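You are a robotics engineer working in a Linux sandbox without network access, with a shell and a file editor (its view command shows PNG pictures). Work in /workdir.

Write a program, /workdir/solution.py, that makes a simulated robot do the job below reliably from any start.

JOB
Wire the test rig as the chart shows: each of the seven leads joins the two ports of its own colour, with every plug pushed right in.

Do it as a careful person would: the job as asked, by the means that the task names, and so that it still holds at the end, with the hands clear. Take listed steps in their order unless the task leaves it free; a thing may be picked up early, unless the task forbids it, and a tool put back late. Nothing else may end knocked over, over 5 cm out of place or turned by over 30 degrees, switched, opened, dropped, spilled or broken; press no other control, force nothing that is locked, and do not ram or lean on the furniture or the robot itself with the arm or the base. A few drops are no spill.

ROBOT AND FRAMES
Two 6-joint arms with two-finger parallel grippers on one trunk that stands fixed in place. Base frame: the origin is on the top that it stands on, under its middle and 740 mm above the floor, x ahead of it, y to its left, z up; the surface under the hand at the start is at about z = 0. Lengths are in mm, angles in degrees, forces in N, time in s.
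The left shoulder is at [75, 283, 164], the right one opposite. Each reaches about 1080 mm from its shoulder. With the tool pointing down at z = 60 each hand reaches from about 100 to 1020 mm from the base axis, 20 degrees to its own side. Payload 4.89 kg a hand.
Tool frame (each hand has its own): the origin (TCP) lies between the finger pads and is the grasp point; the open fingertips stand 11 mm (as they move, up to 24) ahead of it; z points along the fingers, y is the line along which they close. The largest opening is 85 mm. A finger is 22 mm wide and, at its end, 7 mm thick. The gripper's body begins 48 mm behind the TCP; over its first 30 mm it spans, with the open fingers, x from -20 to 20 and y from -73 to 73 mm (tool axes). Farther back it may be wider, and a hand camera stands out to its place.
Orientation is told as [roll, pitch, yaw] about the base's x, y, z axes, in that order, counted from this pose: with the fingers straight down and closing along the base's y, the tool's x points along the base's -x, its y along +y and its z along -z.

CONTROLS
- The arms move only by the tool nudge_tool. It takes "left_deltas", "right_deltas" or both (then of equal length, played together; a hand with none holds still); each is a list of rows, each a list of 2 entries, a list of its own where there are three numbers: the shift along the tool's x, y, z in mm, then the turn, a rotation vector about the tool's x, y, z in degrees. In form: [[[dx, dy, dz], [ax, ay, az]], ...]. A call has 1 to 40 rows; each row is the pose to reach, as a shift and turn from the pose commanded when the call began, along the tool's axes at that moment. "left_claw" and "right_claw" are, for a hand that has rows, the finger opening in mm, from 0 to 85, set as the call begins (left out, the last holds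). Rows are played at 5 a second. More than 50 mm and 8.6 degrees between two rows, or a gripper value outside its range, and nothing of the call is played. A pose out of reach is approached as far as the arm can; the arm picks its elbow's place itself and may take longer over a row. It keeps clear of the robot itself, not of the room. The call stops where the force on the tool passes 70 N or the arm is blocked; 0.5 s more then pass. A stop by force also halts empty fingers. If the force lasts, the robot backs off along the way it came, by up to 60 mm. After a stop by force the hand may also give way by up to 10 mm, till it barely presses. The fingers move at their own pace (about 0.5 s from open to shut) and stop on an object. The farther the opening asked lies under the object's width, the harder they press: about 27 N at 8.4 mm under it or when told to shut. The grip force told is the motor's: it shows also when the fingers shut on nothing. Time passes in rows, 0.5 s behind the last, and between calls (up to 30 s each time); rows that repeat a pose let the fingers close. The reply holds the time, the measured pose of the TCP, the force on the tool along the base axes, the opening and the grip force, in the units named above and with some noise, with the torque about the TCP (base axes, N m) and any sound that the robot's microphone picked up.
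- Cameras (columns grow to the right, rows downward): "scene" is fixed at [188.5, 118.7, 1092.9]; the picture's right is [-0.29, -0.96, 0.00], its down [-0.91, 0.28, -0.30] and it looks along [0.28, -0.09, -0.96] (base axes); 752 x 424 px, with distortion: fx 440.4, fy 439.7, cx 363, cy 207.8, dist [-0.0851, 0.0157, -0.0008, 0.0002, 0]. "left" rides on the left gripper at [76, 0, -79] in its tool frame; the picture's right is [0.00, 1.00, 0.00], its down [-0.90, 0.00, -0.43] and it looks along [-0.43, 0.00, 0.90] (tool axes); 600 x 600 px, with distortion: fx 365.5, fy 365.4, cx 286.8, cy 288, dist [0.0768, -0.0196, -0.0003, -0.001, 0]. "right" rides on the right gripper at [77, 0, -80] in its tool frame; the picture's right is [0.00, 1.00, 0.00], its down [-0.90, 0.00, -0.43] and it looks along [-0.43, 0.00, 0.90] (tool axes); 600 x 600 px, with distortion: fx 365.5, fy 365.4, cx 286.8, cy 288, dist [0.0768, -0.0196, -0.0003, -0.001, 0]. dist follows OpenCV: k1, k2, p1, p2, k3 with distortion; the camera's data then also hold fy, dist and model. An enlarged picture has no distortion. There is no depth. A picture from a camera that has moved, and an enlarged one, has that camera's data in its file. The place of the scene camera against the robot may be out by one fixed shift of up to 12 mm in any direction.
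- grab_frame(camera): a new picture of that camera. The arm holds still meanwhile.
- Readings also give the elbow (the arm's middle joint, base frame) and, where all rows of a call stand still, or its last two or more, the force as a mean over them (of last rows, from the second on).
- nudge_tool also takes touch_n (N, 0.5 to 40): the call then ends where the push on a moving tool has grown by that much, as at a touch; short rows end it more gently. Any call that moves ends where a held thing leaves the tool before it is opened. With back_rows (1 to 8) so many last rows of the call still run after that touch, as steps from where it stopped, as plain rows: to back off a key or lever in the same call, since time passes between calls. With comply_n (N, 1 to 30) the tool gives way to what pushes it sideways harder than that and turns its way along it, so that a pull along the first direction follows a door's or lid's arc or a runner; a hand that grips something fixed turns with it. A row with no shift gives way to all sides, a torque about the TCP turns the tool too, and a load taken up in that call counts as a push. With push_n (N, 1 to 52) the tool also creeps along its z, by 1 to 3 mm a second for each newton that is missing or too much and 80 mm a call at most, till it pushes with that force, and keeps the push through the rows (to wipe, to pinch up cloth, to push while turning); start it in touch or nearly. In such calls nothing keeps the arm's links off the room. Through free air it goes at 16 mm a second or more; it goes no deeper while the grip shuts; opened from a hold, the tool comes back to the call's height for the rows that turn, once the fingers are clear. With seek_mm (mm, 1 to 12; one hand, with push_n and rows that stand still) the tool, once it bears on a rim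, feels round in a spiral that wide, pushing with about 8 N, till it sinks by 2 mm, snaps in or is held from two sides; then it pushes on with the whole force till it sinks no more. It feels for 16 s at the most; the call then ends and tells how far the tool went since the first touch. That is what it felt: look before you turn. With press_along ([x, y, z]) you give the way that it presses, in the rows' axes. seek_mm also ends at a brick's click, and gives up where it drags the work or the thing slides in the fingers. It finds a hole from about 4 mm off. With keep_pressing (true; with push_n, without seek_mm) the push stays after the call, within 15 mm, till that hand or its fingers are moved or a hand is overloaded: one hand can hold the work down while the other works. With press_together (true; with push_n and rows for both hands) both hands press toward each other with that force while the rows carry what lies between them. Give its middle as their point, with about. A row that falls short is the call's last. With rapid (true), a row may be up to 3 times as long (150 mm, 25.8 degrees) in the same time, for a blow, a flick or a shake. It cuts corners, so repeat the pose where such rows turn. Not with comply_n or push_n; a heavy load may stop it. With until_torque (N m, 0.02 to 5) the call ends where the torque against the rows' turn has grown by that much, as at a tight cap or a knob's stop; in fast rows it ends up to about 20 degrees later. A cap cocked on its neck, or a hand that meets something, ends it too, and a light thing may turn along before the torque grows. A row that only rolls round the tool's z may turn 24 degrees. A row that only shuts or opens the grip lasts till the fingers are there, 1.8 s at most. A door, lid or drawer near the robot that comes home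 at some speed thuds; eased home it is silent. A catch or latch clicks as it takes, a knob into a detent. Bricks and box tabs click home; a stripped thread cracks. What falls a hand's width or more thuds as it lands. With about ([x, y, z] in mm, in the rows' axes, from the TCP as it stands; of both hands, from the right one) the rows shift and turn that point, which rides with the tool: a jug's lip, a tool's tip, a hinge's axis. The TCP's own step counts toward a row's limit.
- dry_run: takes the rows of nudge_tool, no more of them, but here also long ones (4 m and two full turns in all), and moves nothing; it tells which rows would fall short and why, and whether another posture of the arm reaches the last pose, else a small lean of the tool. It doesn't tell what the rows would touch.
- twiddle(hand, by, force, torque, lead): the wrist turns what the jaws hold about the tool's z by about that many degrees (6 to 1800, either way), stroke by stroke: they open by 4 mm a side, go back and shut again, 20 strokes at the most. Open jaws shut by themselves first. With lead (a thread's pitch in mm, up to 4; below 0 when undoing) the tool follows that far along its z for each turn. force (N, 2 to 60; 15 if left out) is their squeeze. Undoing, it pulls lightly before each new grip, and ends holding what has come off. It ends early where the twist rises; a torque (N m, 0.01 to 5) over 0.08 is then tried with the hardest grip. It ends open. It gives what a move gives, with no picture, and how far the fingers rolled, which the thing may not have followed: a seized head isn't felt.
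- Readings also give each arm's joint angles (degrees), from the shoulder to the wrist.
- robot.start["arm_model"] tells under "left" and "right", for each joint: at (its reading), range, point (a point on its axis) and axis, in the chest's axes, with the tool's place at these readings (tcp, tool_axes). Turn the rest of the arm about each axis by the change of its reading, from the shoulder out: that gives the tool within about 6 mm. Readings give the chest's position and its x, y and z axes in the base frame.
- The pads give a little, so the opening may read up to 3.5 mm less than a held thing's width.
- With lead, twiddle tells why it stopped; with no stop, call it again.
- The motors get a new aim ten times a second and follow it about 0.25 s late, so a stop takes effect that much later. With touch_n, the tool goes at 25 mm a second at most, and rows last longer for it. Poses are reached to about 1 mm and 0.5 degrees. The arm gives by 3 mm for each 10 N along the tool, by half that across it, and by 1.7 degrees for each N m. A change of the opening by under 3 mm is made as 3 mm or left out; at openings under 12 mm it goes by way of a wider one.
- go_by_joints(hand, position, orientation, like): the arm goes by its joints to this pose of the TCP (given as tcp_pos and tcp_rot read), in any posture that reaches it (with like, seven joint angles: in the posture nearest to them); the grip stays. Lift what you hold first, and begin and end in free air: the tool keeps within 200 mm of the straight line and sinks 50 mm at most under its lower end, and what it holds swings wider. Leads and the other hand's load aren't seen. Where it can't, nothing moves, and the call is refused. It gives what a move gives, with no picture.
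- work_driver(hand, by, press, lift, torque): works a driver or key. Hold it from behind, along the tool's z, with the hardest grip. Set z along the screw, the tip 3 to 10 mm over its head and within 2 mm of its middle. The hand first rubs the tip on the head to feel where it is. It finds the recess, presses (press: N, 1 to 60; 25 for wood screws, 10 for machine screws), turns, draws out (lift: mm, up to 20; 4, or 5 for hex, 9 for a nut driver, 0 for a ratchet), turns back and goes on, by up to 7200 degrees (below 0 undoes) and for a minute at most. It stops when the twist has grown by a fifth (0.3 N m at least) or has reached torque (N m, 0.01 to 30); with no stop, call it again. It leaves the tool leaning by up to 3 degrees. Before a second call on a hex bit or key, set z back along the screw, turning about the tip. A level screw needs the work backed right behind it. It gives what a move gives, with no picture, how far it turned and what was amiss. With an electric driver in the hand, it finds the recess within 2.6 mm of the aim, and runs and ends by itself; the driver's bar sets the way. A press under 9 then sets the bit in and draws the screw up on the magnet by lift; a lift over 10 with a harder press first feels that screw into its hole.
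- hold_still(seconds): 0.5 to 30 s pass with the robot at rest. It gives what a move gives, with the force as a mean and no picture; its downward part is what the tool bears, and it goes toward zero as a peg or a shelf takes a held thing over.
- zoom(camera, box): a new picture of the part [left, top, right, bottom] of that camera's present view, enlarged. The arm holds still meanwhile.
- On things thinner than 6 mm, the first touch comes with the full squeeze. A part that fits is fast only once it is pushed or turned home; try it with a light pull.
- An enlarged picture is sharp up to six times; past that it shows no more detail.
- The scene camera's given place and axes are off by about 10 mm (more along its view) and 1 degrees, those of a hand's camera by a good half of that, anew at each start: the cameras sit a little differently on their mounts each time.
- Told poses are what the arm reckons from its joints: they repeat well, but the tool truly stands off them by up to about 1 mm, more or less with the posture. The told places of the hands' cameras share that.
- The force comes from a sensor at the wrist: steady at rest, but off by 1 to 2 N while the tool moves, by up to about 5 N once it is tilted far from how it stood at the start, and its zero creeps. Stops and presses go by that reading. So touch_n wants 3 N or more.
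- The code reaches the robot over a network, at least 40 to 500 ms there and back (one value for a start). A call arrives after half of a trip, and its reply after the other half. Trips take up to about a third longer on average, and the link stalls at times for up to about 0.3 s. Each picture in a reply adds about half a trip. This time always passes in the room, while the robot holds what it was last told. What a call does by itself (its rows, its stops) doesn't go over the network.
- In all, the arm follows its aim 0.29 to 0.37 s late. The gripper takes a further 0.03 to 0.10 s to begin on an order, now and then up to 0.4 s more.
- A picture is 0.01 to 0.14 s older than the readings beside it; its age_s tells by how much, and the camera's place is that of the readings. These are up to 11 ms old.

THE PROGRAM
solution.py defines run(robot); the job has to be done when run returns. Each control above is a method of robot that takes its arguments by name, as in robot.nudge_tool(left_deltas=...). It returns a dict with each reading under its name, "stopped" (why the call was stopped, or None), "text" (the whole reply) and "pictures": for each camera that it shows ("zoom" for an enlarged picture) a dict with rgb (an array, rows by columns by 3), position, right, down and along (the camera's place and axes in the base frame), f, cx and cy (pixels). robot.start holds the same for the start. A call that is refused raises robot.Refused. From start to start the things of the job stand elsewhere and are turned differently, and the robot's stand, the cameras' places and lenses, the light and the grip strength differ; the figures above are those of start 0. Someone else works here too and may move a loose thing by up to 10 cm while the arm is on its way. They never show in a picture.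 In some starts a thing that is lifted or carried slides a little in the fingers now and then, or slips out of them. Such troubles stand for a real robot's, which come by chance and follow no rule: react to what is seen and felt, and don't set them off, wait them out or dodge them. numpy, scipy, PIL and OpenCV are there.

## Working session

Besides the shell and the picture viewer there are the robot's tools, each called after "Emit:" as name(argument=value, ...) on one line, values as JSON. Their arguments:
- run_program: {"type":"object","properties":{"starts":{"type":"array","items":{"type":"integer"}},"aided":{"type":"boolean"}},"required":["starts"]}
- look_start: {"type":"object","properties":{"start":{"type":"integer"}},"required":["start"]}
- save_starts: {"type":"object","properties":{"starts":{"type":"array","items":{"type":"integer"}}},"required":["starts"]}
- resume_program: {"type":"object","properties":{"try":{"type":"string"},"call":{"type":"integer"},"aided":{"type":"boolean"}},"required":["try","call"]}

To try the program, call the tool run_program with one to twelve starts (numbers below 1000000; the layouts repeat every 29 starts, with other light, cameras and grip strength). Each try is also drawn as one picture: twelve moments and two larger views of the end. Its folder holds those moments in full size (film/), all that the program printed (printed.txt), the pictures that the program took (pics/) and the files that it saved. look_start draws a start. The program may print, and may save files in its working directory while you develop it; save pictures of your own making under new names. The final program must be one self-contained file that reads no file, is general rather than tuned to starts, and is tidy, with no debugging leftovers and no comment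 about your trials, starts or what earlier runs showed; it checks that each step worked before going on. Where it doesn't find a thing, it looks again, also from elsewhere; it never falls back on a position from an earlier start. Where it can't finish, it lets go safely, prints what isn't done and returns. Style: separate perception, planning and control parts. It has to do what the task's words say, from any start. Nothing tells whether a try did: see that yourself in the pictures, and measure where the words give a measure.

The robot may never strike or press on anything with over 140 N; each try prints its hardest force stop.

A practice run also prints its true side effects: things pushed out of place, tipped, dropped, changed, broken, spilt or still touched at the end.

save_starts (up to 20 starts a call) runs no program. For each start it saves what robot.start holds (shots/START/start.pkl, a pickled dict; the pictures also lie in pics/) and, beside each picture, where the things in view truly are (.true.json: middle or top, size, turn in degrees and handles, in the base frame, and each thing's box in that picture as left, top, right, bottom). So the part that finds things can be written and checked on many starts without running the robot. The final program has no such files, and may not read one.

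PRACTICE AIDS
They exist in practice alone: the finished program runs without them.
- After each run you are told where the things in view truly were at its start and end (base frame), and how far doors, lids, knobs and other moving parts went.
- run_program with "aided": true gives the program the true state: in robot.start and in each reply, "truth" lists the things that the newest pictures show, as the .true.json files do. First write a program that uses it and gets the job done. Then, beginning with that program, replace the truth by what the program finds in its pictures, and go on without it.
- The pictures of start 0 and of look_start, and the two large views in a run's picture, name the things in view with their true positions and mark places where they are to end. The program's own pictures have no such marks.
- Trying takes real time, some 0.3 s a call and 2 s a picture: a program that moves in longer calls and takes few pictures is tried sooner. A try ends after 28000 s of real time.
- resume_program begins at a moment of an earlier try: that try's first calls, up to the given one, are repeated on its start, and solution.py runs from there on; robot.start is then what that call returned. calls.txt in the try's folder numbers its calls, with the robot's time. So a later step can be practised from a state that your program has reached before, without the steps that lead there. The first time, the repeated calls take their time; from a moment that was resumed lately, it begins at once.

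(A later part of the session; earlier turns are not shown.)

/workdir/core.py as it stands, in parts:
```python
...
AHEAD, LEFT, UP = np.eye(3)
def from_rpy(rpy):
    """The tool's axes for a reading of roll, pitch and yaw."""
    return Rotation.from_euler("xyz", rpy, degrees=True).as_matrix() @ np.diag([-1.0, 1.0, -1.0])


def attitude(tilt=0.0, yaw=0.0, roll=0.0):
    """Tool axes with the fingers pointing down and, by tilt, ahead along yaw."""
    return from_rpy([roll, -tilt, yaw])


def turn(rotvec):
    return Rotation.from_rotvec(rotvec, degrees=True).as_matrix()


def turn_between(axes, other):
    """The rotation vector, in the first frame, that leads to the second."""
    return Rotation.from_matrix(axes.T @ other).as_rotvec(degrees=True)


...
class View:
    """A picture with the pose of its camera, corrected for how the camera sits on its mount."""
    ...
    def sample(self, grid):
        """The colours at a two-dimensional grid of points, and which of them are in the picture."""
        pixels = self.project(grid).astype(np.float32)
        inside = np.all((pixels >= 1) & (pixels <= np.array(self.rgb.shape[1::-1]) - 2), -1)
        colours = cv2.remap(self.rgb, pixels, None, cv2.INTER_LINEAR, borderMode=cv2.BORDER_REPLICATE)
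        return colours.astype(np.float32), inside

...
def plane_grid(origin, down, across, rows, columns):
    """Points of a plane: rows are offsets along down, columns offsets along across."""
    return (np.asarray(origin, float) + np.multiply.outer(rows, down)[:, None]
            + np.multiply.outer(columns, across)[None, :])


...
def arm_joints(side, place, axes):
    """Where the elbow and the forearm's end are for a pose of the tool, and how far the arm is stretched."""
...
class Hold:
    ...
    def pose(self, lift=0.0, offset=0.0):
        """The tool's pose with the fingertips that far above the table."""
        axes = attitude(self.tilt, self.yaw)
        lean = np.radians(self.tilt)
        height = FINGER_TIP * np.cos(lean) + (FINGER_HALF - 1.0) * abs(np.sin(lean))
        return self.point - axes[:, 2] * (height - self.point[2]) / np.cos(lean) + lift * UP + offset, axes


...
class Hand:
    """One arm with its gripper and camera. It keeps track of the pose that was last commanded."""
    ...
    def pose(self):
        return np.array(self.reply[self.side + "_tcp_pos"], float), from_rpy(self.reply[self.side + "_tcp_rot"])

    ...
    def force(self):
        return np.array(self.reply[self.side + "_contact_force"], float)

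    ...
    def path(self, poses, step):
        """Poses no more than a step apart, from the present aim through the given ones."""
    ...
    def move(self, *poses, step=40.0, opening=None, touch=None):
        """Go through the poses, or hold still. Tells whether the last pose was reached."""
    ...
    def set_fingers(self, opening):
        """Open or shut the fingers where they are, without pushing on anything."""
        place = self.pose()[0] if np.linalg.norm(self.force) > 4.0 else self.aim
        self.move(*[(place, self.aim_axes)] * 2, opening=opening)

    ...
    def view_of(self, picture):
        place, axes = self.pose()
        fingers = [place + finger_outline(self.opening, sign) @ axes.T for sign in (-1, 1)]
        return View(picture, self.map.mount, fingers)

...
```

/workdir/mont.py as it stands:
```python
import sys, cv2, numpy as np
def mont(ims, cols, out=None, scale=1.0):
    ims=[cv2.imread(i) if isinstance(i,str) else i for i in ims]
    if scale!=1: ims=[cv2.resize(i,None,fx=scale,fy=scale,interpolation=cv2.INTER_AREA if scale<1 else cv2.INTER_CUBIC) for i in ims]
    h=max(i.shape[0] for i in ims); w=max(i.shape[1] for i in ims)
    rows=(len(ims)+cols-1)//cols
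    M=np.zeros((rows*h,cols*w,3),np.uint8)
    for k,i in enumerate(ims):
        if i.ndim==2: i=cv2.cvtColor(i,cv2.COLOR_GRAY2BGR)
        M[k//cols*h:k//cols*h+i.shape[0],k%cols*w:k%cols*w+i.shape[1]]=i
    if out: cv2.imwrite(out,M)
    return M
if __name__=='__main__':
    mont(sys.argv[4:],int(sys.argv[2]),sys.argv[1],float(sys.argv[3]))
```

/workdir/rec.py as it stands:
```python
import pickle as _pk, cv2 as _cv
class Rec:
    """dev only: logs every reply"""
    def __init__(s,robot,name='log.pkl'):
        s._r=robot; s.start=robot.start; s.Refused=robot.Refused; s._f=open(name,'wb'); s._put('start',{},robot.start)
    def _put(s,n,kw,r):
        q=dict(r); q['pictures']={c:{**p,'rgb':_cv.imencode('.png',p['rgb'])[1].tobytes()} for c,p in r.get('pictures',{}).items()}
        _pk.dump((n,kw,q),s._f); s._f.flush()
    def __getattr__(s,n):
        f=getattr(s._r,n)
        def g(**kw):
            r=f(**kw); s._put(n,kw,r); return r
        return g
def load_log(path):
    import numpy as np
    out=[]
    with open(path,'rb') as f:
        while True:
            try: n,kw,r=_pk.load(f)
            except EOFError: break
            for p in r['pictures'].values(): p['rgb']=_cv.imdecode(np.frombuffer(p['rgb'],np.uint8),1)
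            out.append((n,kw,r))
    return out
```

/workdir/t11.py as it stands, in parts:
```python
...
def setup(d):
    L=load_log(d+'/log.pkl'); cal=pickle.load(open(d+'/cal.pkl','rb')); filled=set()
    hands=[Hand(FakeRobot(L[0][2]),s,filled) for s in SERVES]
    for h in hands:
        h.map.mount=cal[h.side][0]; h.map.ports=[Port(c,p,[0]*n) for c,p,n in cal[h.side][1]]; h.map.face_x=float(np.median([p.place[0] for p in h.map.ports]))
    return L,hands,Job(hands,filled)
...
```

```bash
cd /workdir && grep -n "port" runs/020_start17/notes.txt | cut -c1-120 | sed -n '1,60p'
cat > exp6.py <<'E'
def run(robot):
    np.set_printoptions(precision=1,suppress=True,linewidth=200)
    s=robot.start; h=Hand(robot,'right',set()); p0,A=h.pose()
    mouth=np.array([410.0,-388.0,42.4])
    def show(t):
        p,a=h.pose()
        print(t,p-p0,A@turn_between(A,a),h.force,np.array(h.reply['right_moment'])*1000+np.cross(p-mouth,h.force),h.sounds)
    show('0')
    h.aim=h.aim+[1.5,0,0]
    h.move((p0+[11.5,0,0],h.aim_axes),step=1.5); show('push')
    b,B=h.aim.copy(),h.aim_axes.copy()
    for rv,d in [((0,0,0),(0,0,0)),((0,-1,0),(0,0,0)),((0,-2,0),(0,0,0)),((0,-3,0),(0,0,0)),((0,0,0),(0,0,0)),((0,1,0),(0,0,0)),((0,2,0),(0,0,0)),((0,3,0),(0,0,0)),((0,0,0),(0,0,0)),((0,0,1.5),(0,0,0)),((0,0,-1.5),(0,0,0)),((0,0,0),(0,0,1)),((0,0,0),(0,0,-1)),((0,0,0),(0,1,0)),((0,0,0),(0,-1,0)),((0,0,0),(0,0,0))]:
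        R=turn(rv); m=mouth+[5,0,0]
        h.move(*[(m+R@(b-m)+d,R@B)]*3); show(str(rv)+str(d))
        if h.sounds: break
E
cat core.py exp6.py > solution.py
```

```text
59: 353   port white -61 [-0.7  0.1  0. ] [ 0.1 -0.5] q0.18
67: 392   port blue -282 [-2.8 -0.2 -0. ] [-0.2  1.7] q0.33
97: 527   port blue -282 [-2.5 -1.8 -0. ] [0.1 0.5] q0.40
99: 536   port blue -282 [-2.2 -1.   0.3] [1.3 2.4] q0.38
101: 546   port blue -282 [-2.9  1.5  0. ] [-0.  -0.9] q0.36
103: 555   port blue -282 [-4.7  2.2 -0.7] [-0.4  6.5] q0.34
108: 572   port blue -282 [-2.4 -0.9  0. ] [-0.1  2.4] q0.37
110: 581   port blue -282 [-2.6 -0.6 -0. ] [0.1 3. ] q0.37
112: 590   port blue -282 [-2.4  1.3  0. ] [ 0.1 -1.2] q0.36
114: 599   port blue -282 [-2.5  0.5  0.1] [ 0. -3.] q0.35
122: 635   port green -389 [-3.7 -0.1  0.1] [-0.3 -1. ] q0.59
124: 646   port green -389 [-0.9 -0.5  0.3] [ 0.5 -0.5] q0.61
129: 664   port white -61 [-0.5  0.2  0. ] [ 0.1 -0.3] q0.18
141: 755   port purple 386 [-2.6  0.9  0.7] [ 2.4 -1.3] q0.30
154: 823   port green -389 [-1.1 -0.3  0.3] [ 0.3 -0.4] q0.61
155: 825   port blue -282 [-1.8 -1.7  0.3] [1.3 1. ] q0.39
157: 835   port blue -282 [-2.4 -0.9 -0.1] [-0.1  2.5] q0.37
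159: 844   port blue -282 [-5.5  2.  -1. ] [-1.4  6. ] q0.33
160: 846   port blue -187 [-0.8  0.2 -0.3] [-0.4 -0.2] q0.56
161: 848   port green -144 [-0.  -0.1  0.2] [-0.2  0.4] q0.55
162: 850   port red -103 [-1.  -0.4  0.5] [ 1.2 -0.8] q0.64
163: 853   port white -61 [-0.7  0.1  0. ] [ 0.1 -0.4] q0.18
164: 855   port yellow -21 [-0.2  0.3  0.5] [ 0.9 -1.1] q0.67
165: 858   port red 49 [ 0.2 -0.3  0.3] [-0.   0.4] q0.68
166: 861   port white 91 [-0.   0.2  0.6] [1.  0.3] q0.62
167: 863   port yellow 131 [0.2 0.4 0.5] [0.5 0.5] q0.70
168: 865   port purple 172 [-0.2  0.2 -0.3] [-1.5  2.1] q0.61
169: 867   port black 214 [-0.4 -0.3  0.1] [-0.5  0.9] q0.51
170: 869   port black 299 [-0.2 -0.2 -0. ] [-0.2 -0.3] q0.59
171: 871   port purple 386 [ 0.6 -0.2 -0.8] [-3.1  3.4] q0.56
183: 942   port green -389 [-0.9 -0.4  0.3] [-0.2 -0.6] q0.61
184: 944   port blue -282 [-0.  -0.2 -0.5] [-2.4 -0.5] q0.62
185: 946   port blue -187 [-0.7  0.2 -0.3] [ 0.3 -0.1] q0.56
186: 948   port green -144 [-0.  -0.3  0.2] [-0.2  0.5] q0.55
187: 950   port red -103 [-1.1 -0.1  0.4] [ 1.  -0.7] q0.64
188: 953   port white -61 [-0.6  0.1  0. ] [ 0.1 -0.4] q0.18
189: 955   port yellow -21 [-0.5  0.3  0.4] [ 0.8 -1.1] q0.66
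190: 958   port red 49 [-0.  -0.3  0.3] [0.  0.4] q0.68
191: 961   port white 91 [-0.3  0.1  0.5] [0.9 0.4] q0.61
192: 963   port yellow 131 [0.  0.4 0.4] [0.3 0.6] q0.70
193: 965   port purple 172 [ 0.2  0.3 -0.3] [-1.3  2. ] q0.61
194: 967   port black 214 [-0.   0.1  0.1] [-0.2  1. ] q0.50
195: 969   port black 299 [ 0.1 -0.2  0.1] [-0.  -0.3] q0.60
196: 971   port purple 386 [ 1.7 -0.2  0. ] [0.1 3.7] q0.51
```

Emit:
resume_program(try="020_start17", call=626)

```text
start 17: the program ran to its end; ended at 1228 s after 17 calls; force stops 4, the hardest at 119 N; side effects: tr green lead b is still touched; picture: runs/021_start17/film.png
truly, at the start (base frame, mm): purple rig lead middle [255.0, 425.0, 2.0]; purple rig plug middle [373.0, 454.0, 5.0], turned -92.0 degrees; purple rig plug middle [371.0, 388.0, 5.0], turned -92.0 degrees; black rig lead middle [162.0, 169.0, 3.0]; black rig plug middle [279.0, 203.0, 5.0], turned -90.0 degrees; black rig plug middle [279.0, 137.0, 5.0], turned -90.0 degrees; yellow rig lead middle [245.0, 82.0, 5.0]; yellow rig plug middle [344.0, 149.0, 6.0], turned -77.0 degrees; yellow rig plug middle [358.0, 85.0, 6.0], turned -77.0 degrees; white rig lead middle [198.0, -32.0, 3.0]; white rig plug middle [285.0, 52.0, 6.0], turned -62.0 degrees; white rig plug middle [317.0, -5.0, 6.0], turned -62.0 degrees; red rig lead middle [230.0, -59.0, 4.0]; red rig plug middle [364.0, -51.0, 6.0], turned -96.0 degrees; red rig plug middle [323.0, -118.0, 6.0], turned -101.0 degrees; blue rig lead middle [113.0, -192.0, 3.0]
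truly, at the end (base frame, mm): purple rig lead middle [291.0, 281.0, 13.0]; purple rig plug middle [370.0, 437.0, 5.0], turned -39.0 degrees; purple rig plug middle [396.0, 172.0, 42.0], turned -91.0 degrees; black rig lead middle [304.0, 206.0, 24.0]; black rig plug middle [396.0, 298.0, 42.0], turned -89.0 degrees; black rig plug middle [396.0, 214.0, 42.0], turned -89.0 degrees; yellow rig lead middle [288.0, 57.0, 25.0]; yellow rig plug middle [396.0, 130.0, 42.0], turned -90.0 degrees; yellow rig plug middle [396.0, -22.0, 42.0], turned -92.0 degrees; white rig lead middle [265.0, 47.0, 12.0]; white rig plug middle [396.0, 90.0, 42.0], turned -89.0 degrees; white rig plug middle [354.0, 39.0, 7.0], turned -64.0 degrees; red rig lead middle [288.0, -33.0, 20.0]; red rig plug middle [396.0, 49.0, 42.0], turned -88.0 degrees; red rig plug middle [395.0, -102.0, 42.0], turned -90.0 degrees; blue rig lead middle [276.0, -221.0, 11.0]
0 [0. 0. 0.] [0. 0. 0.] [-7.  -2.3  1.4] [ 167.8 -147.8   75. ] []
push [ 5.8  0.3 -0.4] [-0.1  0.8 -0.1] [-22.1  -3.3   4.6] [ 168.7 -187.5   83.8] []
(0, 0, 0)(0, 0, 0) [ 5.9  0.3 -0.4] [-0.1  0.8 -0.1] [-21.8  -3.5   4.2] [ 192.7 -186.    90.4] []
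(0, -1, 0)(0, 0, 0) [ 5.7  0.2 -0.9] [-0.3  0.   0.1] [-23.3  -2.8   3.8] [ 66.5 -78.4   4.3] []
(0, -2, 0)(0, 0, 0) [ 5.1  0.1 -1.5] [-0.1 -1.1  0.1] [-22.9  -3.4   5.6] [136.2 -29.3  45.4] []
(0, -3, 0)(0, 0, 0) [ 4.9  0.1 -1.8] [-0.2 -2.  -0.1] [-20.8  -2.4   4.7] [176.1  -4.1  59.4] []
(0, 0, 0)(0, 0, 0) [ 6.1  0.3 -0.4] [-0.2  0.6  0.1] [-19.8  -3.6   2.8] [ 124.3 -145.4   42.7] []
(0, 1, 0)(0, 0, 0) [6.5 0.4 0.1] [-0.2  1.5 -0. ] [-18.9  -3.    2.3] [ 143.6 -245.    52. ] []
(0, 2, 0)(0, 0, 0) [7.1 0.3 1. ] [-0.2  2.7  0.1] [-18.9  -2.4   2.3] [ 143.  -233.4   57.8] []
(0, 3, 0)(0, 0, 0) [7.5 0.3 1.5] [-0.2  3.5 -0.1] [-19.1  -2.    3.1] [ 165.5 -291.2   43.3] []
(0, 0, 0)(0, 0, 0) [ 6.7  0.1 -0.8] [-0.3  0.9 -0. ] [-18.1  -2.8   2.3] [136.2 -62.4  48.7] []
(0, 0, 1.5)(0, 0, 0) [ 6.8 -0.7 -0.8] [-0.1  0.9  1.3] [-19.2  -1.8   2.6] [ 124.2 -124.3   -1.3] []
(0, 0, -1.5)(0, 0, 0) [ 6.9  0.6 -0.8] [-0.3  0.6 -1.3] [-17.5  -6.1   2. ] [ 153.2 -101.2  220.3] []
(0, 0, 0)(0, 0, 1) [ 7.1  0.1 -0.7] [-0.2  0.8 -0.1] [-17.2  -4.5  -0.5] [ 170.4 -152.8   55.6] []
(0, 0, 0)(0, 0, -1) [ 7.   0.1 -0.8] [-0.1  0.6 -0.1] [-18.7  -2.9   4.9] [208.5  34.1  51.3] []
(0, 0, 0)(0, 1, 0) [ 7.   0.1 -0.8] [-0.3  0.6 -0.1] [-17.8  -6.1   1.9] [ 182.2 -110.8  131. ] []
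(0, 0, 0)(0, -1, 0) [ 7.1  0.1 -0.9] [0.1 0.6 0.1] [-15.6   1.    1.4] [ 120.2 -122.6   -2.6] []
(0, 0, 0)(0, 0, 0) [ 7.1  0.1 -0.9] [0.  0.6 0.1] [-15.   -1.2   1.4] [ 104.  -130.6   62.5] []
```

```bash
cd /workdir && cat > exp6.py <<'E'
def run(robot):
    np.set_printoptions(precision=1,suppress=True,linewidth=200)
    s=robot.start; h=Hand(robot,'right',set()); p0,A=h.pose()
    mouth=np.array([410.0,-388.0,42.4])
    def show(t):
        p,a=h.pose()
        print(t,p,h.reply['right_tcp_rot'],h.force,np.array(h.reply['right_moment'])*1000+np.cross(p-mouth,h.force),h.opening,h.reply['right_finger_force'],h.sounds,(h.reply['stopped'] or '')[:80])
    show('0')
    h.move((p0+[9.5,0,0],h.aim_axes),step=1.5); show('push')
    h.set_fingers(19.0); show('open')
    ax=attitude(27); pt=mouth-[3+20,0,0]
    h.move((pt-ax[:,2]*20,ax),(pt-ax[:,2]*6,ax),step=4,touch=6); show('deep')
    h.set_fingers(0.0); show('shut')
    b=h.aim.copy()
    for d in np.arange(3,18,1.0):
        h.move((b+[d,0,0],ax),step=1.5); show('%.0f'%d)
        if h.sounds or h.force[0]<-45: break
E
cat core.py exp6.py > solution.py
```

```text
(no output)
```

Emit:
resume_program(try="020_start17", call=626)

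```text
start 17: the program ran to its end; ended at 1230 s after 19 calls; force stops 0; side effects: tr green lead b is still touched; picture: runs/022_start17/film.png
truly, at the start (base frame, mm): purple rig lead middle [255.0, 425.0, 2.0]; purple rig plug middle [373.0, 454.0, 5.0], turned -92.0 degrees; purple rig plug middle [371.0, 388.0, 5.0], turned -92.0 degrees; black rig lead middle [162.0, 169.0, 3.0]; black rig plug middle [279.0, 203.0, 5.0], turned -90.0 degrees; black rig plug middle [279.0, 137.0, 5.0], turned -90.0 degrees; yellow rig lead middle [245.0, 82.0, 5.0]; yellow rig plug middle [344.0, 149.0, 6.0], turned -77.0 degrees; yellow rig plug middle [358.0, 85.0, 6.0], turned -77.0 degrees; white rig lead middle [198.0, -32.0, 3.0]; white rig plug middle [285.0, 52.0, 6.0], turned -62.0 degrees; white rig plug middle [317.0, -5.0, 6.0], turned -62.0 degrees; red rig lead middle [230.0, -59.0, 4.0]; red rig plug middle [364.0, -51.0, 6.0], turned -96.0 degrees; red rig plug middle [323.0, -118.0, 6.0], turned -101.0 degrees; blue rig lead middle [113.0, -192.0, 3.0]
truly, at the end (base frame, mm): purple rig lead middle [291.0, 281.0, 13.0]; purple rig plug middle [370.0, 437.0, 5.0], turned -39.0 degrees; purple rig plug middle [396.0, 172.0, 42.0], turned -91.0 degrees; black rig lead middle [304.0, 206.0, 24.0]; black rig plug middle [396.0, 298.0, 42.0], turned -89.0 degrees; black rig plug middle [396.0, 214.0, 42.0], turned -89.0 degrees; yellow rig lead middle [288.0, 57.0, 25.0]; yellow rig plug middle [396.0, 130.0, 42.0], turned -90.0 degrees; yellow rig plug middle [396.0, -22.0, 42.0], turned -92.0 degrees; white rig lead middle [265.0, 47.0, 12.0]; white rig plug middle [396.0, 90.0, 42.0], turned -89.0 degrees; white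 rig plug middle [354.0, 39.0, 7.0], turned -64.0 degrees; red rig lead middle [288.0, -33.0, 20.0]; red rig plug middle [396.0, 49.0, 42.0], turned -88.0 degrees; red rig plug middle [395.0, -102.0, 42.0], turned -90.0 degrees; blue rig lead middle [276.0, -221.0, 11.0]
0 [ 368.7 -388.    63.2] [0.0, -8.7, -0.3] [-7.  -2.3  1.4] [ 167.8 -147.8   75. ] 9.2 37.9 [] 
push [ 374.5 -387.7   62.9] [0.0, -8.0, -0.4] [-21.1  -2.7   3.8] [ 126.5 -267.6   72.2] 9.2 37.6 [] 
open [ 376.  -387.3   63.3] [-0.2, -9.2, -0.1] [-0.8 -1.4  0.2] [ 209.4 -119.9   88.2] 19.1 0.1 [] 
deep [ 377.2 -387.4   61.9] [-0.1, -17.2, 0.0] [-1.4 -0.4  0.1] [  37.9 -204.    64. ] 19.1 0.0 [] 
shut [ 377.2 -387.7   61.9] [-0.1, -17.2, -0.1] [-1.5 -1.9  0. ] [  77.  -189.2   72.8] 9.7 37.8 [] 
3 [ 377.1 -387.7   61.9] [-0.1, -17.2, -0.1] [-1.4 -1.8  0.1] [  35.1 -164.    49.6] 9.7 37.6 [] 
4 [ 377.1 -387.7   61.9] [-0.1, -17.2, -0.1] [-1.6 -1.9  0. ] [  47.  -211.2   53. ] 9.7 38.0 [] 
5 [ 377.1 -387.7   61.9] [-0.1, -17.2, -0.2] [-1.5 -2.1  0.2] [  61.  -182.7   59.5] 9.2 38.0 [] 
6 [ 377.1 -387.7   61.9] [-0.1, -17.2, -0.2] [-1.6 -2.3  0.3] [  84.9 -181.3   76.1] 9.2 37.8 [] 
7 [ 377.1 -387.7   61.9] [-0.2, -17.2, -0.2] [-1.5 -2.1  0.4] [  41.1 -156.1   49.5] 9.2 38.4 [] 
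8 [ 377.1 -387.8   61.9] [-0.2, -17.2, -0.2] [-1.7 -2.1  0.4] [  41.  -180.    49.4] 9.2 37.5 [] 
9 [ 377.1 -387.8   61.9] [-0.2, -17.2, -0.2] [-1.2 -2.5  0.1] [  98.8 -120.1   72.5] 9.2 37.6 [] 
10 [ 377.1 -387.8   61.9] [-0.2, -17.2, -0.2] [-1.9 -2.2  0. ] [  32.9 -227.1   42.8] 9.2 37.9 [] 
11 [ 377.1 -387.8   61.9] [-0.2, -17.2, -0.2] [-1.6 -2.6 -0.1] [  70.7 -194.5   55.9] 9.2 37.5 [] 
12 [ 377.1 -387.8   61.9] [-0.2, -17.2, -0.2] [-1.6 -2.3  0.1] [  44.9 -157.9   46. ] 9.2 38.1 [] 
13 [ 377.1 -387.8   61.9] [-0.2, -17.2, -0.2] [-1.8 -2.5  0.3] [  58.8 -175.2   62.6] 9.2 38.3 [] 
14 [ 377.1 -387.8   61.9] [-0.2, -17.2, -0.2] [-1.6 -2.5  0.2] [  58.8 -154.6   52.6] 9.2 38.1 [] 
15 [ 377.1 -387.8   61.9] [-0.2, -17.2, -0.2] [-1.3 -2.3  0.3] [ 24.9 -95.5  35.9] 9.2 37.5 [] 
16 [ 377.1 -387.8   61.9] [-0.2, -17.2, -0.2] [-1.5 -2.7  0.4] [  82.7 -116.1   69.1] 9.2 38.2 [] 
17 [ 377.1 -387.8   61.9] [-0.2, -17.2, -0.2] [-1.3 -2.4  0.1] [  36.8 -112.1   49.2] 9.2 37.8 []
```

```bash
cd /workdir && sed -i 's/attitude(27)/attitude(14)/; s/pt=mouth-\[3+20,0,0\]/pt=mouth-[3+22,0,0]/' exp6.py && cat core.py exp6.py > solution.py
```

```text
(no output)
```

Emit:
resume_program(try="020_start17", call=626)

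```text
start 17: the program ran to its end; ended at 1213 s after 9 calls; force stops 0; side effects: tr green lead b is still touched; picture: runs/023_start17/film.png
truly, at the start (base frame, mm): purple rig lead middle [255.0, 425.0, 2.0]; purple rig plug middle [373.0, 454.0, 5.0], turned -92.0 degrees; purple rig plug middle [371.0, 388.0, 5.0], turned -92.0 degrees; black rig lead middle [162.0, 169.0, 3.0]; black rig plug middle [279.0, 203.0, 5.0], turned -90.0 degrees; black rig plug middle [279.0, 137.0, 5.0], turned -90.0 degrees; yellow rig lead middle [245.0, 82.0, 5.0]; yellow rig plug middle [344.0, 149.0, 6.0], turned -77.0 degrees; yellow rig plug middle [358.0, 85.0, 6.0], turned -77.0 degrees; white rig lead middle [198.0, -32.0, 3.0]; white rig plug middle [285.0, 52.0, 6.0], turned -62.0 degrees; white rig plug middle [317.0, -5.0, 6.0], turned -62.0 degrees; red rig lead middle [230.0, -59.0, 4.0]; red rig plug middle [364.0, -51.0, 6.0], turned -96.0 degrees; red rig plug middle [323.0, -118.0, 6.0], turned -101.0 degrees; blue rig lead middle [113.0, -192.0, 3.0]
truly, at the end (base frame, mm): purple rig lead middle [291.0, 281.0, 13.0]; purple rig plug middle [370.0, 437.0, 5.0], turned -39.0 degrees; purple rig plug middle [396.0, 172.0, 42.0], turned -91.0 degrees; black rig lead middle [304.0, 206.0, 24.0]; black rig plug middle [396.0, 298.0, 42.0], turned -89.0 degrees; black rig plug middle [396.0, 214.0, 42.0], turned -89.0 degrees; yellow rig lead middle [288.0, 57.0, 25.0]; yellow rig plug middle [396.0, 130.0, 42.0], turned -90.0 degrees; yellow rig plug middle [396.0, -22.0, 42.0], turned -92.0 degrees; white rig lead middle [265.0, 47.0, 12.0]; white rig plug middle [396.0, 90.0, 42.0], turned -89.0 degrees; white rig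 plug middle [354.0, 39.0, 7.0], turned -64.0 degrees; red rig lead middle [288.0, -33.0, 20.0]; red rig plug middle [396.0, 49.0, 42.0], turned -88.0 degrees; red rig plug middle [395.0, -102.0, 42.0], turned -90.0 degrees; blue rig lead middle [276.0, -221.0, 11.0]
0 [ 368.7 -388.    63.2] [0.0, -8.7, -0.3] [-7.  -2.3  1.4] [ 167.8 -147.8   75. ] 9.2 37.9 [] 
push [ 374.2 -387.7   62.9] [0.0, -8.0, -0.4] [-20.9  -2.6   3.3] [ 134.3 -260.3   69.4] 9.2 38.0 [] 
open [ 376.  -387.3   63.3] [-0.2, -9.2, -0.1] [-0.8 -1.4  0.2] [ 209.4 -109.9   88.2] 19.1 0.1 [] 
deep [ 384.1 -387.4   48.3] [-0.2, -14.2, 0.0] [-1.4 -1.3  0.6] [ 168.  -152.7  114.5] 19.1 0.0 [] 
shut [ 384.  -387.9   48.4] [-0.2, -14.2, -0.2] [-1.4 -3.3  0.9] [ 79.9 -65.   55.9] 9.2 37.8 [] 
3 [ 384.1 -388.1   48.5] [-0.3, -14.0, 0.0] [-12.   -4.4   3.2] [  96.5 -100.3   42.8] 9.2 38.0 [] 
4 [ 384.1 -388.    48.6] [-0.3, -13.9, 0.0] [-15.8  -5.2   4.1] [ 112.2 -121.8   44.7] 9.2 38.1 [] 
5 [ 384.2 -388.1   48.6] [-0.2, -13.8, 0.1] [-19.6  -3.4   5.3] [ 130.5 -124.8   55.8] 9.2 38.0 [] 
6 [ 384.6 -388.1   48.6] [-0.3, -13.8, 0.1] [-22.2  -4.2   5.4] [ 165.5 -160.5   64.5] 9.2 37.6 [] 
7 [ 387.5 -388.    48.5] [-0.3, -13.8, 0.1] [-17.4  -4.5   4.2] [ 187.5 -151.6   81.2] 9.2 37.4 ['snap']
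```

```bash
cd /workdir && cat >> exp6.py <<'E'
    for depth,sb in ((20,22),(14,22),(8,22),(2,24),(20,16),(8,33)):
        h.set_fingers(19.0)
        pt=mouth-[sb,0,0]
        h.move((pt-ax[:,2]*depth,ax),step=4,touch=6); show('depth %d sb %d'%(depth,sb))
        h.set_fingers(0.0); b=h.aim.copy(); out=[]
        for d in (6,9,12,15,18):
            h.move((b+[d,0,0],ax),step=1.5); out.append((round(h.pose()[0][0]-b[0],1),round(-h.force[0],1),h.opening))
            if h.force[0]<-48 or h.pose()[0][0]-b[0]>4 or h.reply['stopped']: break
        print('   ',[tuple(map(float,o)) for o in out])
        h.move((b,ax),step=3)
E
cat core.py exp6.py > solution.py
```

```text
(no output)
```

Emit:
resume_program(try="020_start17", call=626)

```text
start 17: the program ran to its end; ended at 1294 s after 56 calls; force stops 0; side effects: tr green lead b is still touched; picture: runs/024_start17/film.png
truly, at the start (base frame, mm): purple rig lead middle [255.0, 425.0, 2.0]; purple rig plug middle [373.0, 454.0, 5.0], turned -92.0 degrees; purple rig plug middle [371.0, 388.0, 5.0], turned -92.0 degrees; black rig lead middle [162.0, 169.0, 3.0]; black rig plug middle [279.0, 203.0, 5.0], turned -90.0 degrees; black rig plug middle [279.0, 137.0, 5.0], turned -90.0 degrees; yellow rig lead middle [245.0, 82.0, 5.0]; yellow rig plug middle [344.0, 149.0, 6.0], turned -77.0 degrees; yellow rig plug middle [358.0, 85.0, 6.0], turned -77.0 degrees; white rig lead middle [198.0, -32.0, 3.0]; white rig plug middle [285.0, 52.0, 6.0], turned -62.0 degrees; white rig plug middle [317.0, -5.0, 6.0], turned -62.0 degrees; red rig lead middle [230.0, -59.0, 4.0]; red rig plug middle [364.0, -51.0, 6.0], turned -96.0 degrees; red rig plug middle [323.0, -118.0, 6.0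], turned -101.0 degrees; blue rig lead middle [113.0, -192.0, 3.0]
truly, at the end (base frame, mm): purple rig lead middle [291.0, 281.0, 13.0]; purple rig plug middle [370.0, 437.0, 5.0], turned -39.0 degrees; purple rig plug middle [396.0, 172.0, 42.0], turned -91.0 degrees; black rig lead middle [304.0, 206.0, 24.0]; black rig plug middle [396.0, 298.0, 42.0], turned -89.0 degrees; black rig plug middle [396.0, 214.0, 42.0], turned -89.0 degrees; yellow rig lead middle [288.0, 57.0, 25.0]; yellow rig plug middle [396.0, 130.0, 42.0], turned -90.0 degrees; yellow rig plug middle [396.0, -22.0, 42.0], turned -92.0 degrees; white rig lead middle [265.0, 47.0, 12.0]; white rig plug middle [396.0, 90.0, 42.0], turned -89.0 degrees; white rig plug middle [354.0, 39.0, 7.0], turned -64.0 degrees; red rig lead middle [288.0, -33.0, 20.0]; red rig plug middle [396.0, 49.0, 42.0], turned -88.0 degrees; red rig plug middle [395.0, -102.0, 42.0], turned -90.0 degrees; blue rig lead middle [276.0, -221.0, 11.0]
0 [ 368.7 -388.    63.2] [0.0, -8.7, -0.3] [-7.  -2.3  1.4] [ 167.8 -147.8   75. ] 9.2 37.9 [] 
push [ 374.2 -387.7   62.9] [0.0, -8.0, -0.4] [-20.9  -2.6   3.3] [ 134.3 -260.3   69.4] 9.2 38.0 [] 
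open [ 376.  -387.3   63.3] [-0.2, -9.2, -0.1] [-0.8 -1.4  0.2] [ 209.4 -109.9   88.2] 19.1 0.1 [] 
deep [ 384.1 -387.4   48.3] [-0.2, -14.2, 0.0] [-1.4 -1.3  0.6] [ 168.  -152.7  114.5] 19.1 0.0 [] 
shut [ 384.  -387.9   48.4] [-0.2, -14.2, -0.2] [-1.2 -3.7  1.1] [142.3 -28.6  66.3] 9.2 37.8 [] 
3 [ 384.1 -388.1   48.5] [-0.3, -14.0, 0.0] [-12.   -4.4   3.2] [  96.5 -100.3   42.8] 9.2 38.0 [] 
4 [ 384.1 -388.    48.6] [-0.3, -13.9, 0.0] [-16.   -5.5   4.1] [ 144.1 -153.    62.4] 9.2 38.1 [] 
5 [ 384.2 -388.1   48.6] [-0.2, -13.8, 0.1] [-19.6  -3.4   5.3] [ 130.5 -124.8   55.8] 9.2 38.0 [] 
6 [ 384.6 -388.1   48.6] [-0.3, -13.8, 0.1] [-22.2  -3.9   5.3] [ 113.6 -183.    56.8] 9.2 37.6 [] 
7 [ 387.4 -388.    48.5] [-0.3, -13.8, 0.1] [-17.8  -4.5   4.1] [ 187.5 -185.9   81.7] 9.2 37.4 [] 
8 [ 388.1 -388.    48.5] [-0.2, -13.8, 0.1] [-18.   -3.    4.5] [ 158.3 -181.3   65.7] 9.2 37.7 ['snap'] 
depth 20 sb 22 [ 383.8 -387.8   62. ] [-0.1, -14.3, 0.1] [-1.2 -1.5 -0.2] [ 219.4 -208.8   99.5] 18.9 0.1 ['snap'] 
    [(1.7, 18.2, 9.2), (2.3, 26.1, 9.2), (4.3, 29.9, 9.2)]
depth 14 sb 22 [ 384.8 -388.2   55.9] [0.0, -13.8, 0.2] [-0.4 -0.7  0.2] [ 79.4 -60.4  77.6] 19.1 0.1 ['snap'] 
    [(0.2, 22.8, 9.2), (1.2, 31.4, 9.2), (2.7, 33.9, 9.2), (4.7, 37.2, 9.2)]
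depth 8 sb 22 [ 386.6 -387.7   51. ] [0.1, -14.2, 0.1] [-1.1 -1.2  0.5] [ 150.5 -117.8   98.4] 18.9 0.1 ['snap'] 
    [(0.5, 22.4, 9.2), (0.6, 29.1, 9.2), (2.6, 34.8, 9.2), (4.7, 38.8, 9.2)]
depth 2 sb 24 [ 385.4 -387.9   44.2] [0.1, -14.0, 0.0] [-0.4 -0.6  0.3] [ 61.1 -23.3  74.8] 18.9 0.0 ['snap'] 
    [(0.0, 23.8, 8.8), (1.2, 28.7, 8.8), (2.8, 31.9, 8.8), (5.0, 36.1, 8.8)]
depth 20 sb 16 [ 389.3 -388.1   62.4] [0.1, -13.9, 0.0] [-1.1 -0.9 -0.3] [ 118.  -178.2   48.5] 19.5 0.1 ['snap'] 
    [(0.5, 20.8, 9.2), (1.1, 27.7, 9.2), (3.4, 30.7, 9.2), (5.1, 35.4, 9.2)]
depth 8 sb 33 [ 375.1 -387.7   50.2] [-0.1, -14.0, -0.1] [-0.7 -1.   0.1] [ 127.8 -112.   105.1] 19.1 0.1 ['snap'] 
    [(0.1, 19.3, 9.2), (1.8, 24.1, 9.2), (4.8, 25.0, 9.2)]
```

```bash
cd /workdir && cat > exp7.py <<'E'
def run(robot):
    np.set_printoptions(precision=1,suppress=True,linewidth=200)
    h=Hand(robot,'right',set()); F=510.1
    def probe(y,z,tilt,w,x0=62):
        ax=attitude(tilt)
        h.move(([F-x0,y,z],ax),step=30,opening=w)
        h.move(([F-8,y,z],ax),step=1.6,touch=3.0)
        p=h.pose()[0]; f=h.force
        print(y,'z',z,'tilt',tilt,'w',w,'gap %.1f'%(F-p[0]+0.15*f[0]),f,h.reply['right_moment'],(h.reply['stopped'] or '')[25:60])
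        h.move(([F-x0,y,z],ax),step=30)
    h.move(([F-80,-281,180],attitude()))
    for z in (150,130,115,105,98,92,86,80,74,68,62,52,42): probe(-281,z,0,20,x0=32 if z>100 else 62)
    for tilt in (8,14,20,26):
        for z in (62,52): probe(-281,z,tilt,20,x0=56)
    probe(-281,62,17,34,x0=50)
    for z in (140,110,80): probe(-281,z,35,20,x0=42)
    for y in (-388,-186,-143):
        for z,tilt in ((63,0),(63,8),(52,8),(52,14)): probe(y,z,tilt,20,x0=56)
    h.move(([F-80,-281,180],attitude()))
E
cat core.py exp7.py > solution.py
```

```text
(no output)
```

Emit:
resume_program(try="020_start0", call=81)

```text
start 0: the program ran to its end; ended at 359 s after 113 calls; force stops 0; side effects: none; picture: runs/025_start0/film.png
truly, at the start (base frame, mm): purple rig lead middle [346.0, 410.0, 2.0]; purple rig plug middle [463.0, 443.0, 5.0], turned -90.0 degrees; purple rig plug middle [462.0, 377.0, 5.0], turned -90.0 degrees; black rig lead middle [342.0, 260.0, 3.0]; black rig plug middle [458.0, 296.0, 5.0], turned -88.0 degrees; black rig plug middle [460.0, 230.0, 5.0], turned -88.0 degrees; yellow rig lead middle [275.0, 161.0, 3.0]; yellow rig plug middle [397.0, 160.0, 6.0], turned -106.0 degrees; yellow rig plug middle [378.0, 96.0, 6.0], turned -106.0 degrees; white rig lead middle [336.0, 21.0, 3.0]; white rig plug middle [458.0, 26.0, 6.0], turned -103.0 degrees; white rig plug middle [442.0, -39.0, 6.0], turned -103.0 degrees; red rig lead middle [229.0, -114.0, 3.0]; red rig plug middle [339.0, -61.0, 6.0], turned -80.0 degrees; red rig plug middle [350.0, -126.0, 6.0], turned -80.0 degrees; blue rig lead middle [262.0, -222.0, 4.0]
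truly, at the end (base frame, mm): purple rig lead middle [346.0, 410.0, 2.0]; purple rig plug middle [463.0, 443.0, 5.0], turned -90.0 degrees; purple rig plug middle [462.0, 377.0, 5.0], turned -90.0 degrees; black rig lead middle [342.0, 260.0, 3.0]; black rig plug middle [458.0, 296.0, 5.0], turned -88.0 degrees; black rig plug middle [460.0, 230.0, 5.0], turned -88.0 degrees; yellow rig lead middle [275.0, 161.0, 3.0]; yellow rig plug middle [397.0, 160.0, 6.0], turned -106.0 degrees; yellow rig plug middle [378.0, 96.0, 6.0], turned -106.0 degrees; white rig lead middle [336.0, 21.0, 3.0]; white rig plug middle [458.0, 26.0, 6.0], turned -103.0 degrees; white rig plug middle [442.0, -39.0, 6.0], turned -103.0 degrees; red rig lead middle [229.0, -114.0, 3.0]; red rig plug middle [339.0, -61.0, 6.0], turned -80.0 degrees; red rig plug middle [350.0, -126.0, 6.0], turned -80.0 degrees; blue rig lead middle [262.0, -222.0, 4.0]

-281 z 62 tilt 8 w 20 gap 41.3 [ 0.  -0.9 -0.4] [0.12, 0.0, 0.02] hand): the force on the tool change
-281 z 52 tilt 8 w 20 gap 40.6 [-0.6 -0.5 -0.5] [0.08, -0.05, 0.01] hand): the force on the tool change
-281 z 62 tilt 14 w 20 gap 31.2 [-0.8 -1.1 -0.6] [0.17, -0.09, 0.03] hand): the force on the tool change
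-281 z 52 tilt 14 w 20 gap 31.3 [ 0.  -0.7 -0.9] [0.11, 0.02, 0.01] hand): the force on the tool change
-281 z 62 tilt 20 w 20 gap 22.0 [ 0.  -0.7 -0.8] [0.09, -0.01, 0.01] hand): the force on the tool change
-281 z 52 tilt 20 w 20 gap 21.7 [-0.9 -0.9 -0.9] [0.14, -0.12, 0.05] hand): the force on the tool change
-281 z 62 tilt 26 w 20 gap 20.7 [-0.8 -1.2 -1.3] [0.14, -0.09, 0.06] hand): the force on the tool change
-281 z 52 tilt 26 w 20 gap 20.6 [-0.9 -0.2 -2. ] [0.04, -0.11, 0.02] hand): the force on the tool change
-281 z 62 tilt 17 w 34 gap 26.0 [-0.6 -0.4 -0.7] [0.07, -0.06, 0.01] hand): the force on the tool change
-281 z 140 tilt 35 w 20 gap 22.7 [-0.7 -0.9 -2. ] [0.1, -0.09, 0.05] hand): the force on the tool change
-281 z 110 tilt 35 w 20 gap 22.8 [-0.9 -1.2 -1.6] [0.12, -0.11, 0.09] hand): the force on the tool change
-281 z 80 tilt 35 w 20 gap 22.9 [-0.5 -0.9 -2. ] [0.1, -0.14, 0.06] hand): the force on the tool change
-388 z 63 tilt 0 w 20 gap 19.4 [-0.4 -0.4  0.7] [0.07, -0.03, -0.01] hand): the force on the tool change
-388 z 63 tilt 8 w 20 gap 14.5 [-0.7 -0.6  0.1] [0.08, -0.01, 0.01] hand): the force on the tool change
-388 z 52 tilt 8 w 20 gap 14.3 [-0.9 -1.3 -0.8] [0.16, 0.0, 0.0] hand): the force on the tool change
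-388 z 52 tilt 14 w 20 gap 16.4 [-1.2 -0.9 -0.7] [0.1, -0.06, 0.0] hand): the force on the tool change
-186 z 63 tilt 0 w 20 gap 13.3 [-1.  -0.7  0.4] [0.1, -0.08, -0.02] hand): the force on the tool change
-186 z 63 tilt 8 w 20 gap 14.3 [-0.9 -0.3  0.1] [0.06, -0.02, 0.02] hand): the force on the tool change
-186 z 52 tilt 8 w 20 gap 14.3 [-1.1 -0.7 -0.4] [0.12, -0.05, 0.03] hand): the force on the tool change
-186 z 52 tilt 14 w 20 gap 16.4 [-0.8 -0.7 -0.6] [0.14, -0.01, 0.06] hand): the force on the tool change
-143 z 63 tilt 0 w 20 gap 12.4 [-0.3 -0.2 -0.3] [0.03, 0.01, -0.02] hand): the force on the tool change
-143 z 63 tilt 8 w 20 gap 14.2 [-1.1 -1.  -0.3] [0.14, -0.06, 0.0] hand): the force on the tool change
-143 z 52 tilt 8 w 20 gap 14.4 [-0.6 -0.3 -0.1] [0.05, 0.02, 0.02] hand): the force on the tool change
-143 z 52 tilt 14 w 20 gap 16.3 [-0.9 -0.9 -1. ] [0.12, -0.1, 0.02] hand): the force on the tool change
```

```bash
cd /workdir && head -14 runs/025_start0/printed.txt | cut -c1-100; ls runs/025_start0/film | head -20
```

```text
-281 z 150 tilt 0 w 20 gap 11.3 [ 0.  -0.4  0.3] [0.02, 0.06, -0.01] hand): the force on the tool ch
-281 z 130 tilt 0 w 20 gap 15.3 [ 0.  -1.   0.4] [0.13, 0.05, -0.02] hand): the force on the tool ch
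-281 z 115 tilt 0 w 20 gap 17.2 [ 0.  -0.1  0. ] [0.03, 0.01, -0.01] hand): the force on the tool ch
-281 z 105 tilt 0 w 20 gap 18.1 [ 0.4 -0.1  0.5] [0.0, 0.07, 0.01] hand): the force on the tool chan
-281 z 98 tilt 0 w 20 gap 18.9 [ 0.  -0.7  0.4] [0.1, 0.0, 0.01] hand): the force on the tool change
-281 z 92 tilt 0 w 20 gap 19.5 [ 0.6 -0.4  0.4] [0.05, 0.11, -0.02] hand): the force on the tool cha
-281 z 86 tilt 0 w 20 gap 19.3 [-0.5 -0.5  0.6] [0.05, -0.04, 0.01] hand): the force on the tool cha
-281 z 80 tilt 0 w 20 gap 19.4 [-0.8 -0.3  0.7] [0.04, -0.07, 0.01] hand): the force on the tool cha
-281 z 74 tilt 0 w 20 gap 53.0 [-0.3 -0.6  0. ] [0.06, -0.01, -0.01] and): the force on the tool cha
-281 z 68 tilt 0 w 20 gap 52.9 [-0.1 -0.8  0.5] [0.11, 0.02, 0.02] and): the force on the tool chang
-281 z 62 tilt 0 w 20 gap 53.5 [0.4 0.2 0.1] [-0.02, 0.06, 0.01] and): the force on the tool changed
-281 z 52 tilt 0 w 20 gap 53.2 [ 0.2 -0.4 -0.2] [0.03, 0.06, 0.01] and): the force on the tool chang
-281 z 42 tilt 0 w 20 gap 53.2 [-0.1  0.1  0.9] [-0.02, 0.0, 0.02] and): the force on the tool chang
-281 z 62 tilt 8 w 20 gap 41.3 [ 0.  -0.9 -0.4] [0.12, 0.0, 0.02] hand): the force on the tool chang
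00_0s.png
01_18s.png
02_43s.png
03_61s.png
04_80s.png
05_102s.png
06_130s.png
07_165s.png
08_200s.png
09_244s.png
10_312s.png
11_359s.png
```

```bash
cd /workdir && python3 - <<'E'
from core import *
np.set_printoptions(precision=0,suppress=True,linewidth=200)
print('stuck spans:',arm_joints('right',np.array([377.1,-387.7,61.9]),attitude(17.2))[2],arm_joints('left',np.array([338.0,301.0,85.1]),attitude(22.1,17.4))[2],arm_joints('left',np.array([312.6,224.6,132.7]),from_rpy([-.6,-37.8,6.3]))[2])
for z in (62,26):
  print('z',z,'least x for tilt 8 12 14 17 20 24')
  for y in (-440,-388,-331,-281,-231,-181,-130,-80):
    out=[]
    for t in (8,12,14,17,20,24):
        out.append(next(x for x in range(150,600) if all(arm_joints('right',np.array([xx,y,z]),attitude(t))[2]>163 for xx in (x,x+10,x+30))))
    print(y,out)
E
python3 - <<'E'
import sys; sys.path.insert(0,'/workdir')
import os; os.chdir('/workdir')
from rec import load_log
import glob,json
for d in sorted(glob.glob('shots/*'),key=lambda s:int(s.split('/')[-1]))[:29]:
    f=glob.glob(d+'/pics/*scene.true.json')
    if f:
        t=json.load(open(f[0]))
        print(d,str(t)[:400]); break
E
ls shots | tr '\n' ' '
```

```text
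stuck spans: 151.54597989564215 152.92917788844233 150.96508336749181
z 62 least x for tilt 8 12 14 17 20 24
-440 [150, 150, 150, 150, 150, 150]
-388 [150, 360, 372, 389, 406, 427]
-331 [322, 347, 359, 377, 393, 414]
-281 [296, 322, 334, 352, 369, 390]
-231 [249, 278, 292, 311, 329, 351]
-181 [150, 182, 203, 230, 255, 283]
-130 [150, 150, 150, 150, 150, 150]
-80 [150, 150, 150, 150, 150, 150]
z 26 least x for tilt 8 12 14 17 20 24
-440 [364, 385, 395, 410, 424, 441]
-388 [364, 384, 394, 409, 423, 440]
-331 [351, 372, 382, 396, 410, 427]
-281 [328, 349, 359, 374, 388, 405]
-231 [289, 311, 322, 337, 352, 369]
-181 [221, 246, 258, 275, 291, 311]
-130 [150, 150, 150, 150, 150, 150]
-80 [150, 150, 150, 150, 150, 150]
shots/0 {'time_s': 0.0, 'things': [{'name': 'purple rig lead', 'centre': [346.0, 410.0, 2.0], 'corners': [[274.0, 431.0, 2.0], [269.0, 387.0, 2.0], [441.0, 377.0, 5.0], [442.0, 443.0, 5.0]], 'top_z': 5.0, 'box': [211, 276, 254, 352]}, {'name': 'purple rig plug', 'centre': [463.0, 443.0, 5.0], 'size': [16.0, 9.0, 46.0], 'yaw': -90.0, 'tilt': 90, 'foot_top_z': [0.0, 9.0], 'box': [206, 266, 215, 285]}, {'nam
0 1 10 11 12 13 14 15 16 17 18 19 2 20 21 22 23 24 25 26 27 28 29 3 30 31 4 5 6 7 8 9 
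```

```bash
cd /workdir && python3 - <<'E'
import glob,json
for d in sorted(glob.glob('shots/*'),key=lambda s:int(s.split('/')[-1]))[:32]:
    T={}
    for f in glob.glob(d+'/pics/*.true.json'):
        t=json.load(open(f))
        for th in t['things']: T.setdefault(th['name'],[]).append(th['centre'])
    if d=='shots/0': print({k:v[0] for k,v in T.items()},t.keys())
    print(d,[ (k,v[0]) for k,v in T.items() if 'lead' not in k and 'plug' not in k][:3],T.get('blue rig lead',[None])[0])
E
```

```text
{'purple rig lead': [346.0, 410.0, 2.0], 'purple rig plug': [463.0, 443.0, 5.0], 'black rig lead': [342.0, 260.0, 3.0], 'black rig plug': [458.0, 296.0, 5.0], 'yellow rig lead': [275.0, 161.0, 3.0], 'yellow rig plug': [397.0, 160.0, 6.0], 'white rig lead': [336.0, 21.0, 3.0], 'white rig plug': [458.0, 26.0, 6.0], 'red rig lead': [229.0, -114.0, 3.0], 'red rig plug': [339.0, -61.0, 6.0], 'blue rig lead': [262.0, -222.0, 4.0]} dict_keys(['time_s', 'things'])
shots/0 [] [262.0, -222.0, 4.0]
shots/1 [] [204.0, -102.0, 3.0]
shots/2 [] [249.0, -82.0, 3.0]
shots/3 [] [332.0, -77.0, 3.0]
shots/4 [] [360.0, -179.0, 3.0]
shots/5 [] [267.0, -332.0, 3.0]
shots/6 [] [162.0, -194.0, 3.0]
shots/7 [] [221.0, -151.0, 3.0]
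shots/8 [] [323.0, -285.0, 3.0]
shots/9 [] [216.0, -94.0, 4.0]
shots/10 [] [356.0, -250.0, 3.0]
shots/11 [] [244.0, -164.0, 3.0]
shots/12 [] [309.0, -318.0, 3.0]
shots/13 [] [235.0, -85.0, 3.0]
shots/14 [] [256.0, -288.0, 6.0]
shots/15 [] [247.0, -250.0, 5.0]
shots/16 [] [219.0, -127.0, 4.0]
shots/17 [] [113.0, -192.0, 3.0]
shots/18 [] [258.0, -110.0, 3.0]
shots/19 [] [299.0, -126.0, 3.0]
shots/20 [] [282.0, -204.0, 3.0]
shots/21 [] [323.0, -255.0, 3.0]
shots/22 [] [191.0, -223.0, 3.0]
shots/23 [] [344.0, -218.0, 6.0]
shots/24 [] [295.0, -283.0, 4.0]
shots/25 [] [224.0, -318.0, 3.0]
shots/26 [] [268.0, -156.0, 3.0]
shots/27 [] [280.0, -265.0, 3.0]
shots/28 [] [297.0, -262.0, 3.0]
shots/29 [] [262.0, -222.0, 4.0]
shots/30 [] [204.0, -102.0, 3.0]
shots/31 [] [249.0, -82.0, 3.0]
```

```bash
cd /workdir && cat > rigs.py <<'E'
from core import *
import pickle
def top(i):
    s=pickle.load(open(f'shots/{i}/start.pkl','rb')); v=View(s['pictures']['scene'],np.zeros(6))
    g=plane_grid([350,-450,80],AHEAD,LEFT,np.arange(0,480,2.),np.arange(0,1000,2.))
    im,ins=v.sample(g); im=np.log(im.mean(2)+10); im=im-cv2.GaussianBlur(im,(0,0),15)
    return np.clip(im,-.5,.5)
t=top(0)[70:170,130:360]
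for i in range(29):
    m=cv2.matchTemplate(top(i),t,cv2.TM_CCOEFF_NORMED); r,c=np.unravel_index(m.argmax(),m.shape)
    print(i,'face',510+2*(r-70),'off',2*(c-130),'%.2f'%m.max(),end=' | ' if i%3!=2 else '\n')
E
python3 rigs.py
```

```text
0 face 510 off 0 1.00 | 1 face 510 off 98 0.89 | 2 face 464 off 108 0.75
3 face 500 off 48 0.77 | 4 face 522 off 86 0.83 | 5 face 472 off -54 0.79
6 face 452 off 12 0.86 | 7 face 518 off 106 0.77 | 8 face 512 off -50 0.81
9 face 490 off 68 0.70 | 10 face 542 off -14 0.82 | 11 face 484 off 58 0.78
12 face 522 off -32 0.83 | 13 face 496 off 100 0.79 | 14 face 484 off 22 0.89
15 face 444 off 22 0.77 | 16 face 514 off 44 0.79 | 17 face 406 off 12 0.83
18 face 448 off 96 0.86 | 19 face 452 off 80 0.87 | 20 face 516 off 34 0.83
21 face 536 off 48 0.83 | 22 face 496 off -30 0.75 | 23 face 506 off -2 0.74
24 face 508 off -60 0.87 | 25 face 546 off -38 0.74 | 26 face 526 off 10 0.83
27 face 452 off -30 0.80 | 28 face 500 off 24 0.72 | 
```

```bash
cd /workdir && cat > t12.py <<'E'
import sys
from t11 import *
from t7 import overlay,ang
def zoom_at(L,hands,i):
    h=[h for h in hands if h.side==L[i][1]['camera']][0]
    h.reply=[L[j][2] for j in range(i) if L[j][0]=='nudge_tool'][-1]
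    return h,h.view_of(L[i][2]['pictures']['zoom'])
if __name__=='__main__':
    L,hands,job=setup(sys.argv[1]); ims=[]
    for i in map(int,sys.argv[2:]):
        h,v=zoom_at(L,hands,i); ims.append((255*(v.rgb[...,::-1]/255.)**0.7).astype(np.uint8))
    mont(ims,3,'v/a.png')
E
python3 t12.py runs/020_start0 209 214 218 392 397 401
```

```text
(no output)
```

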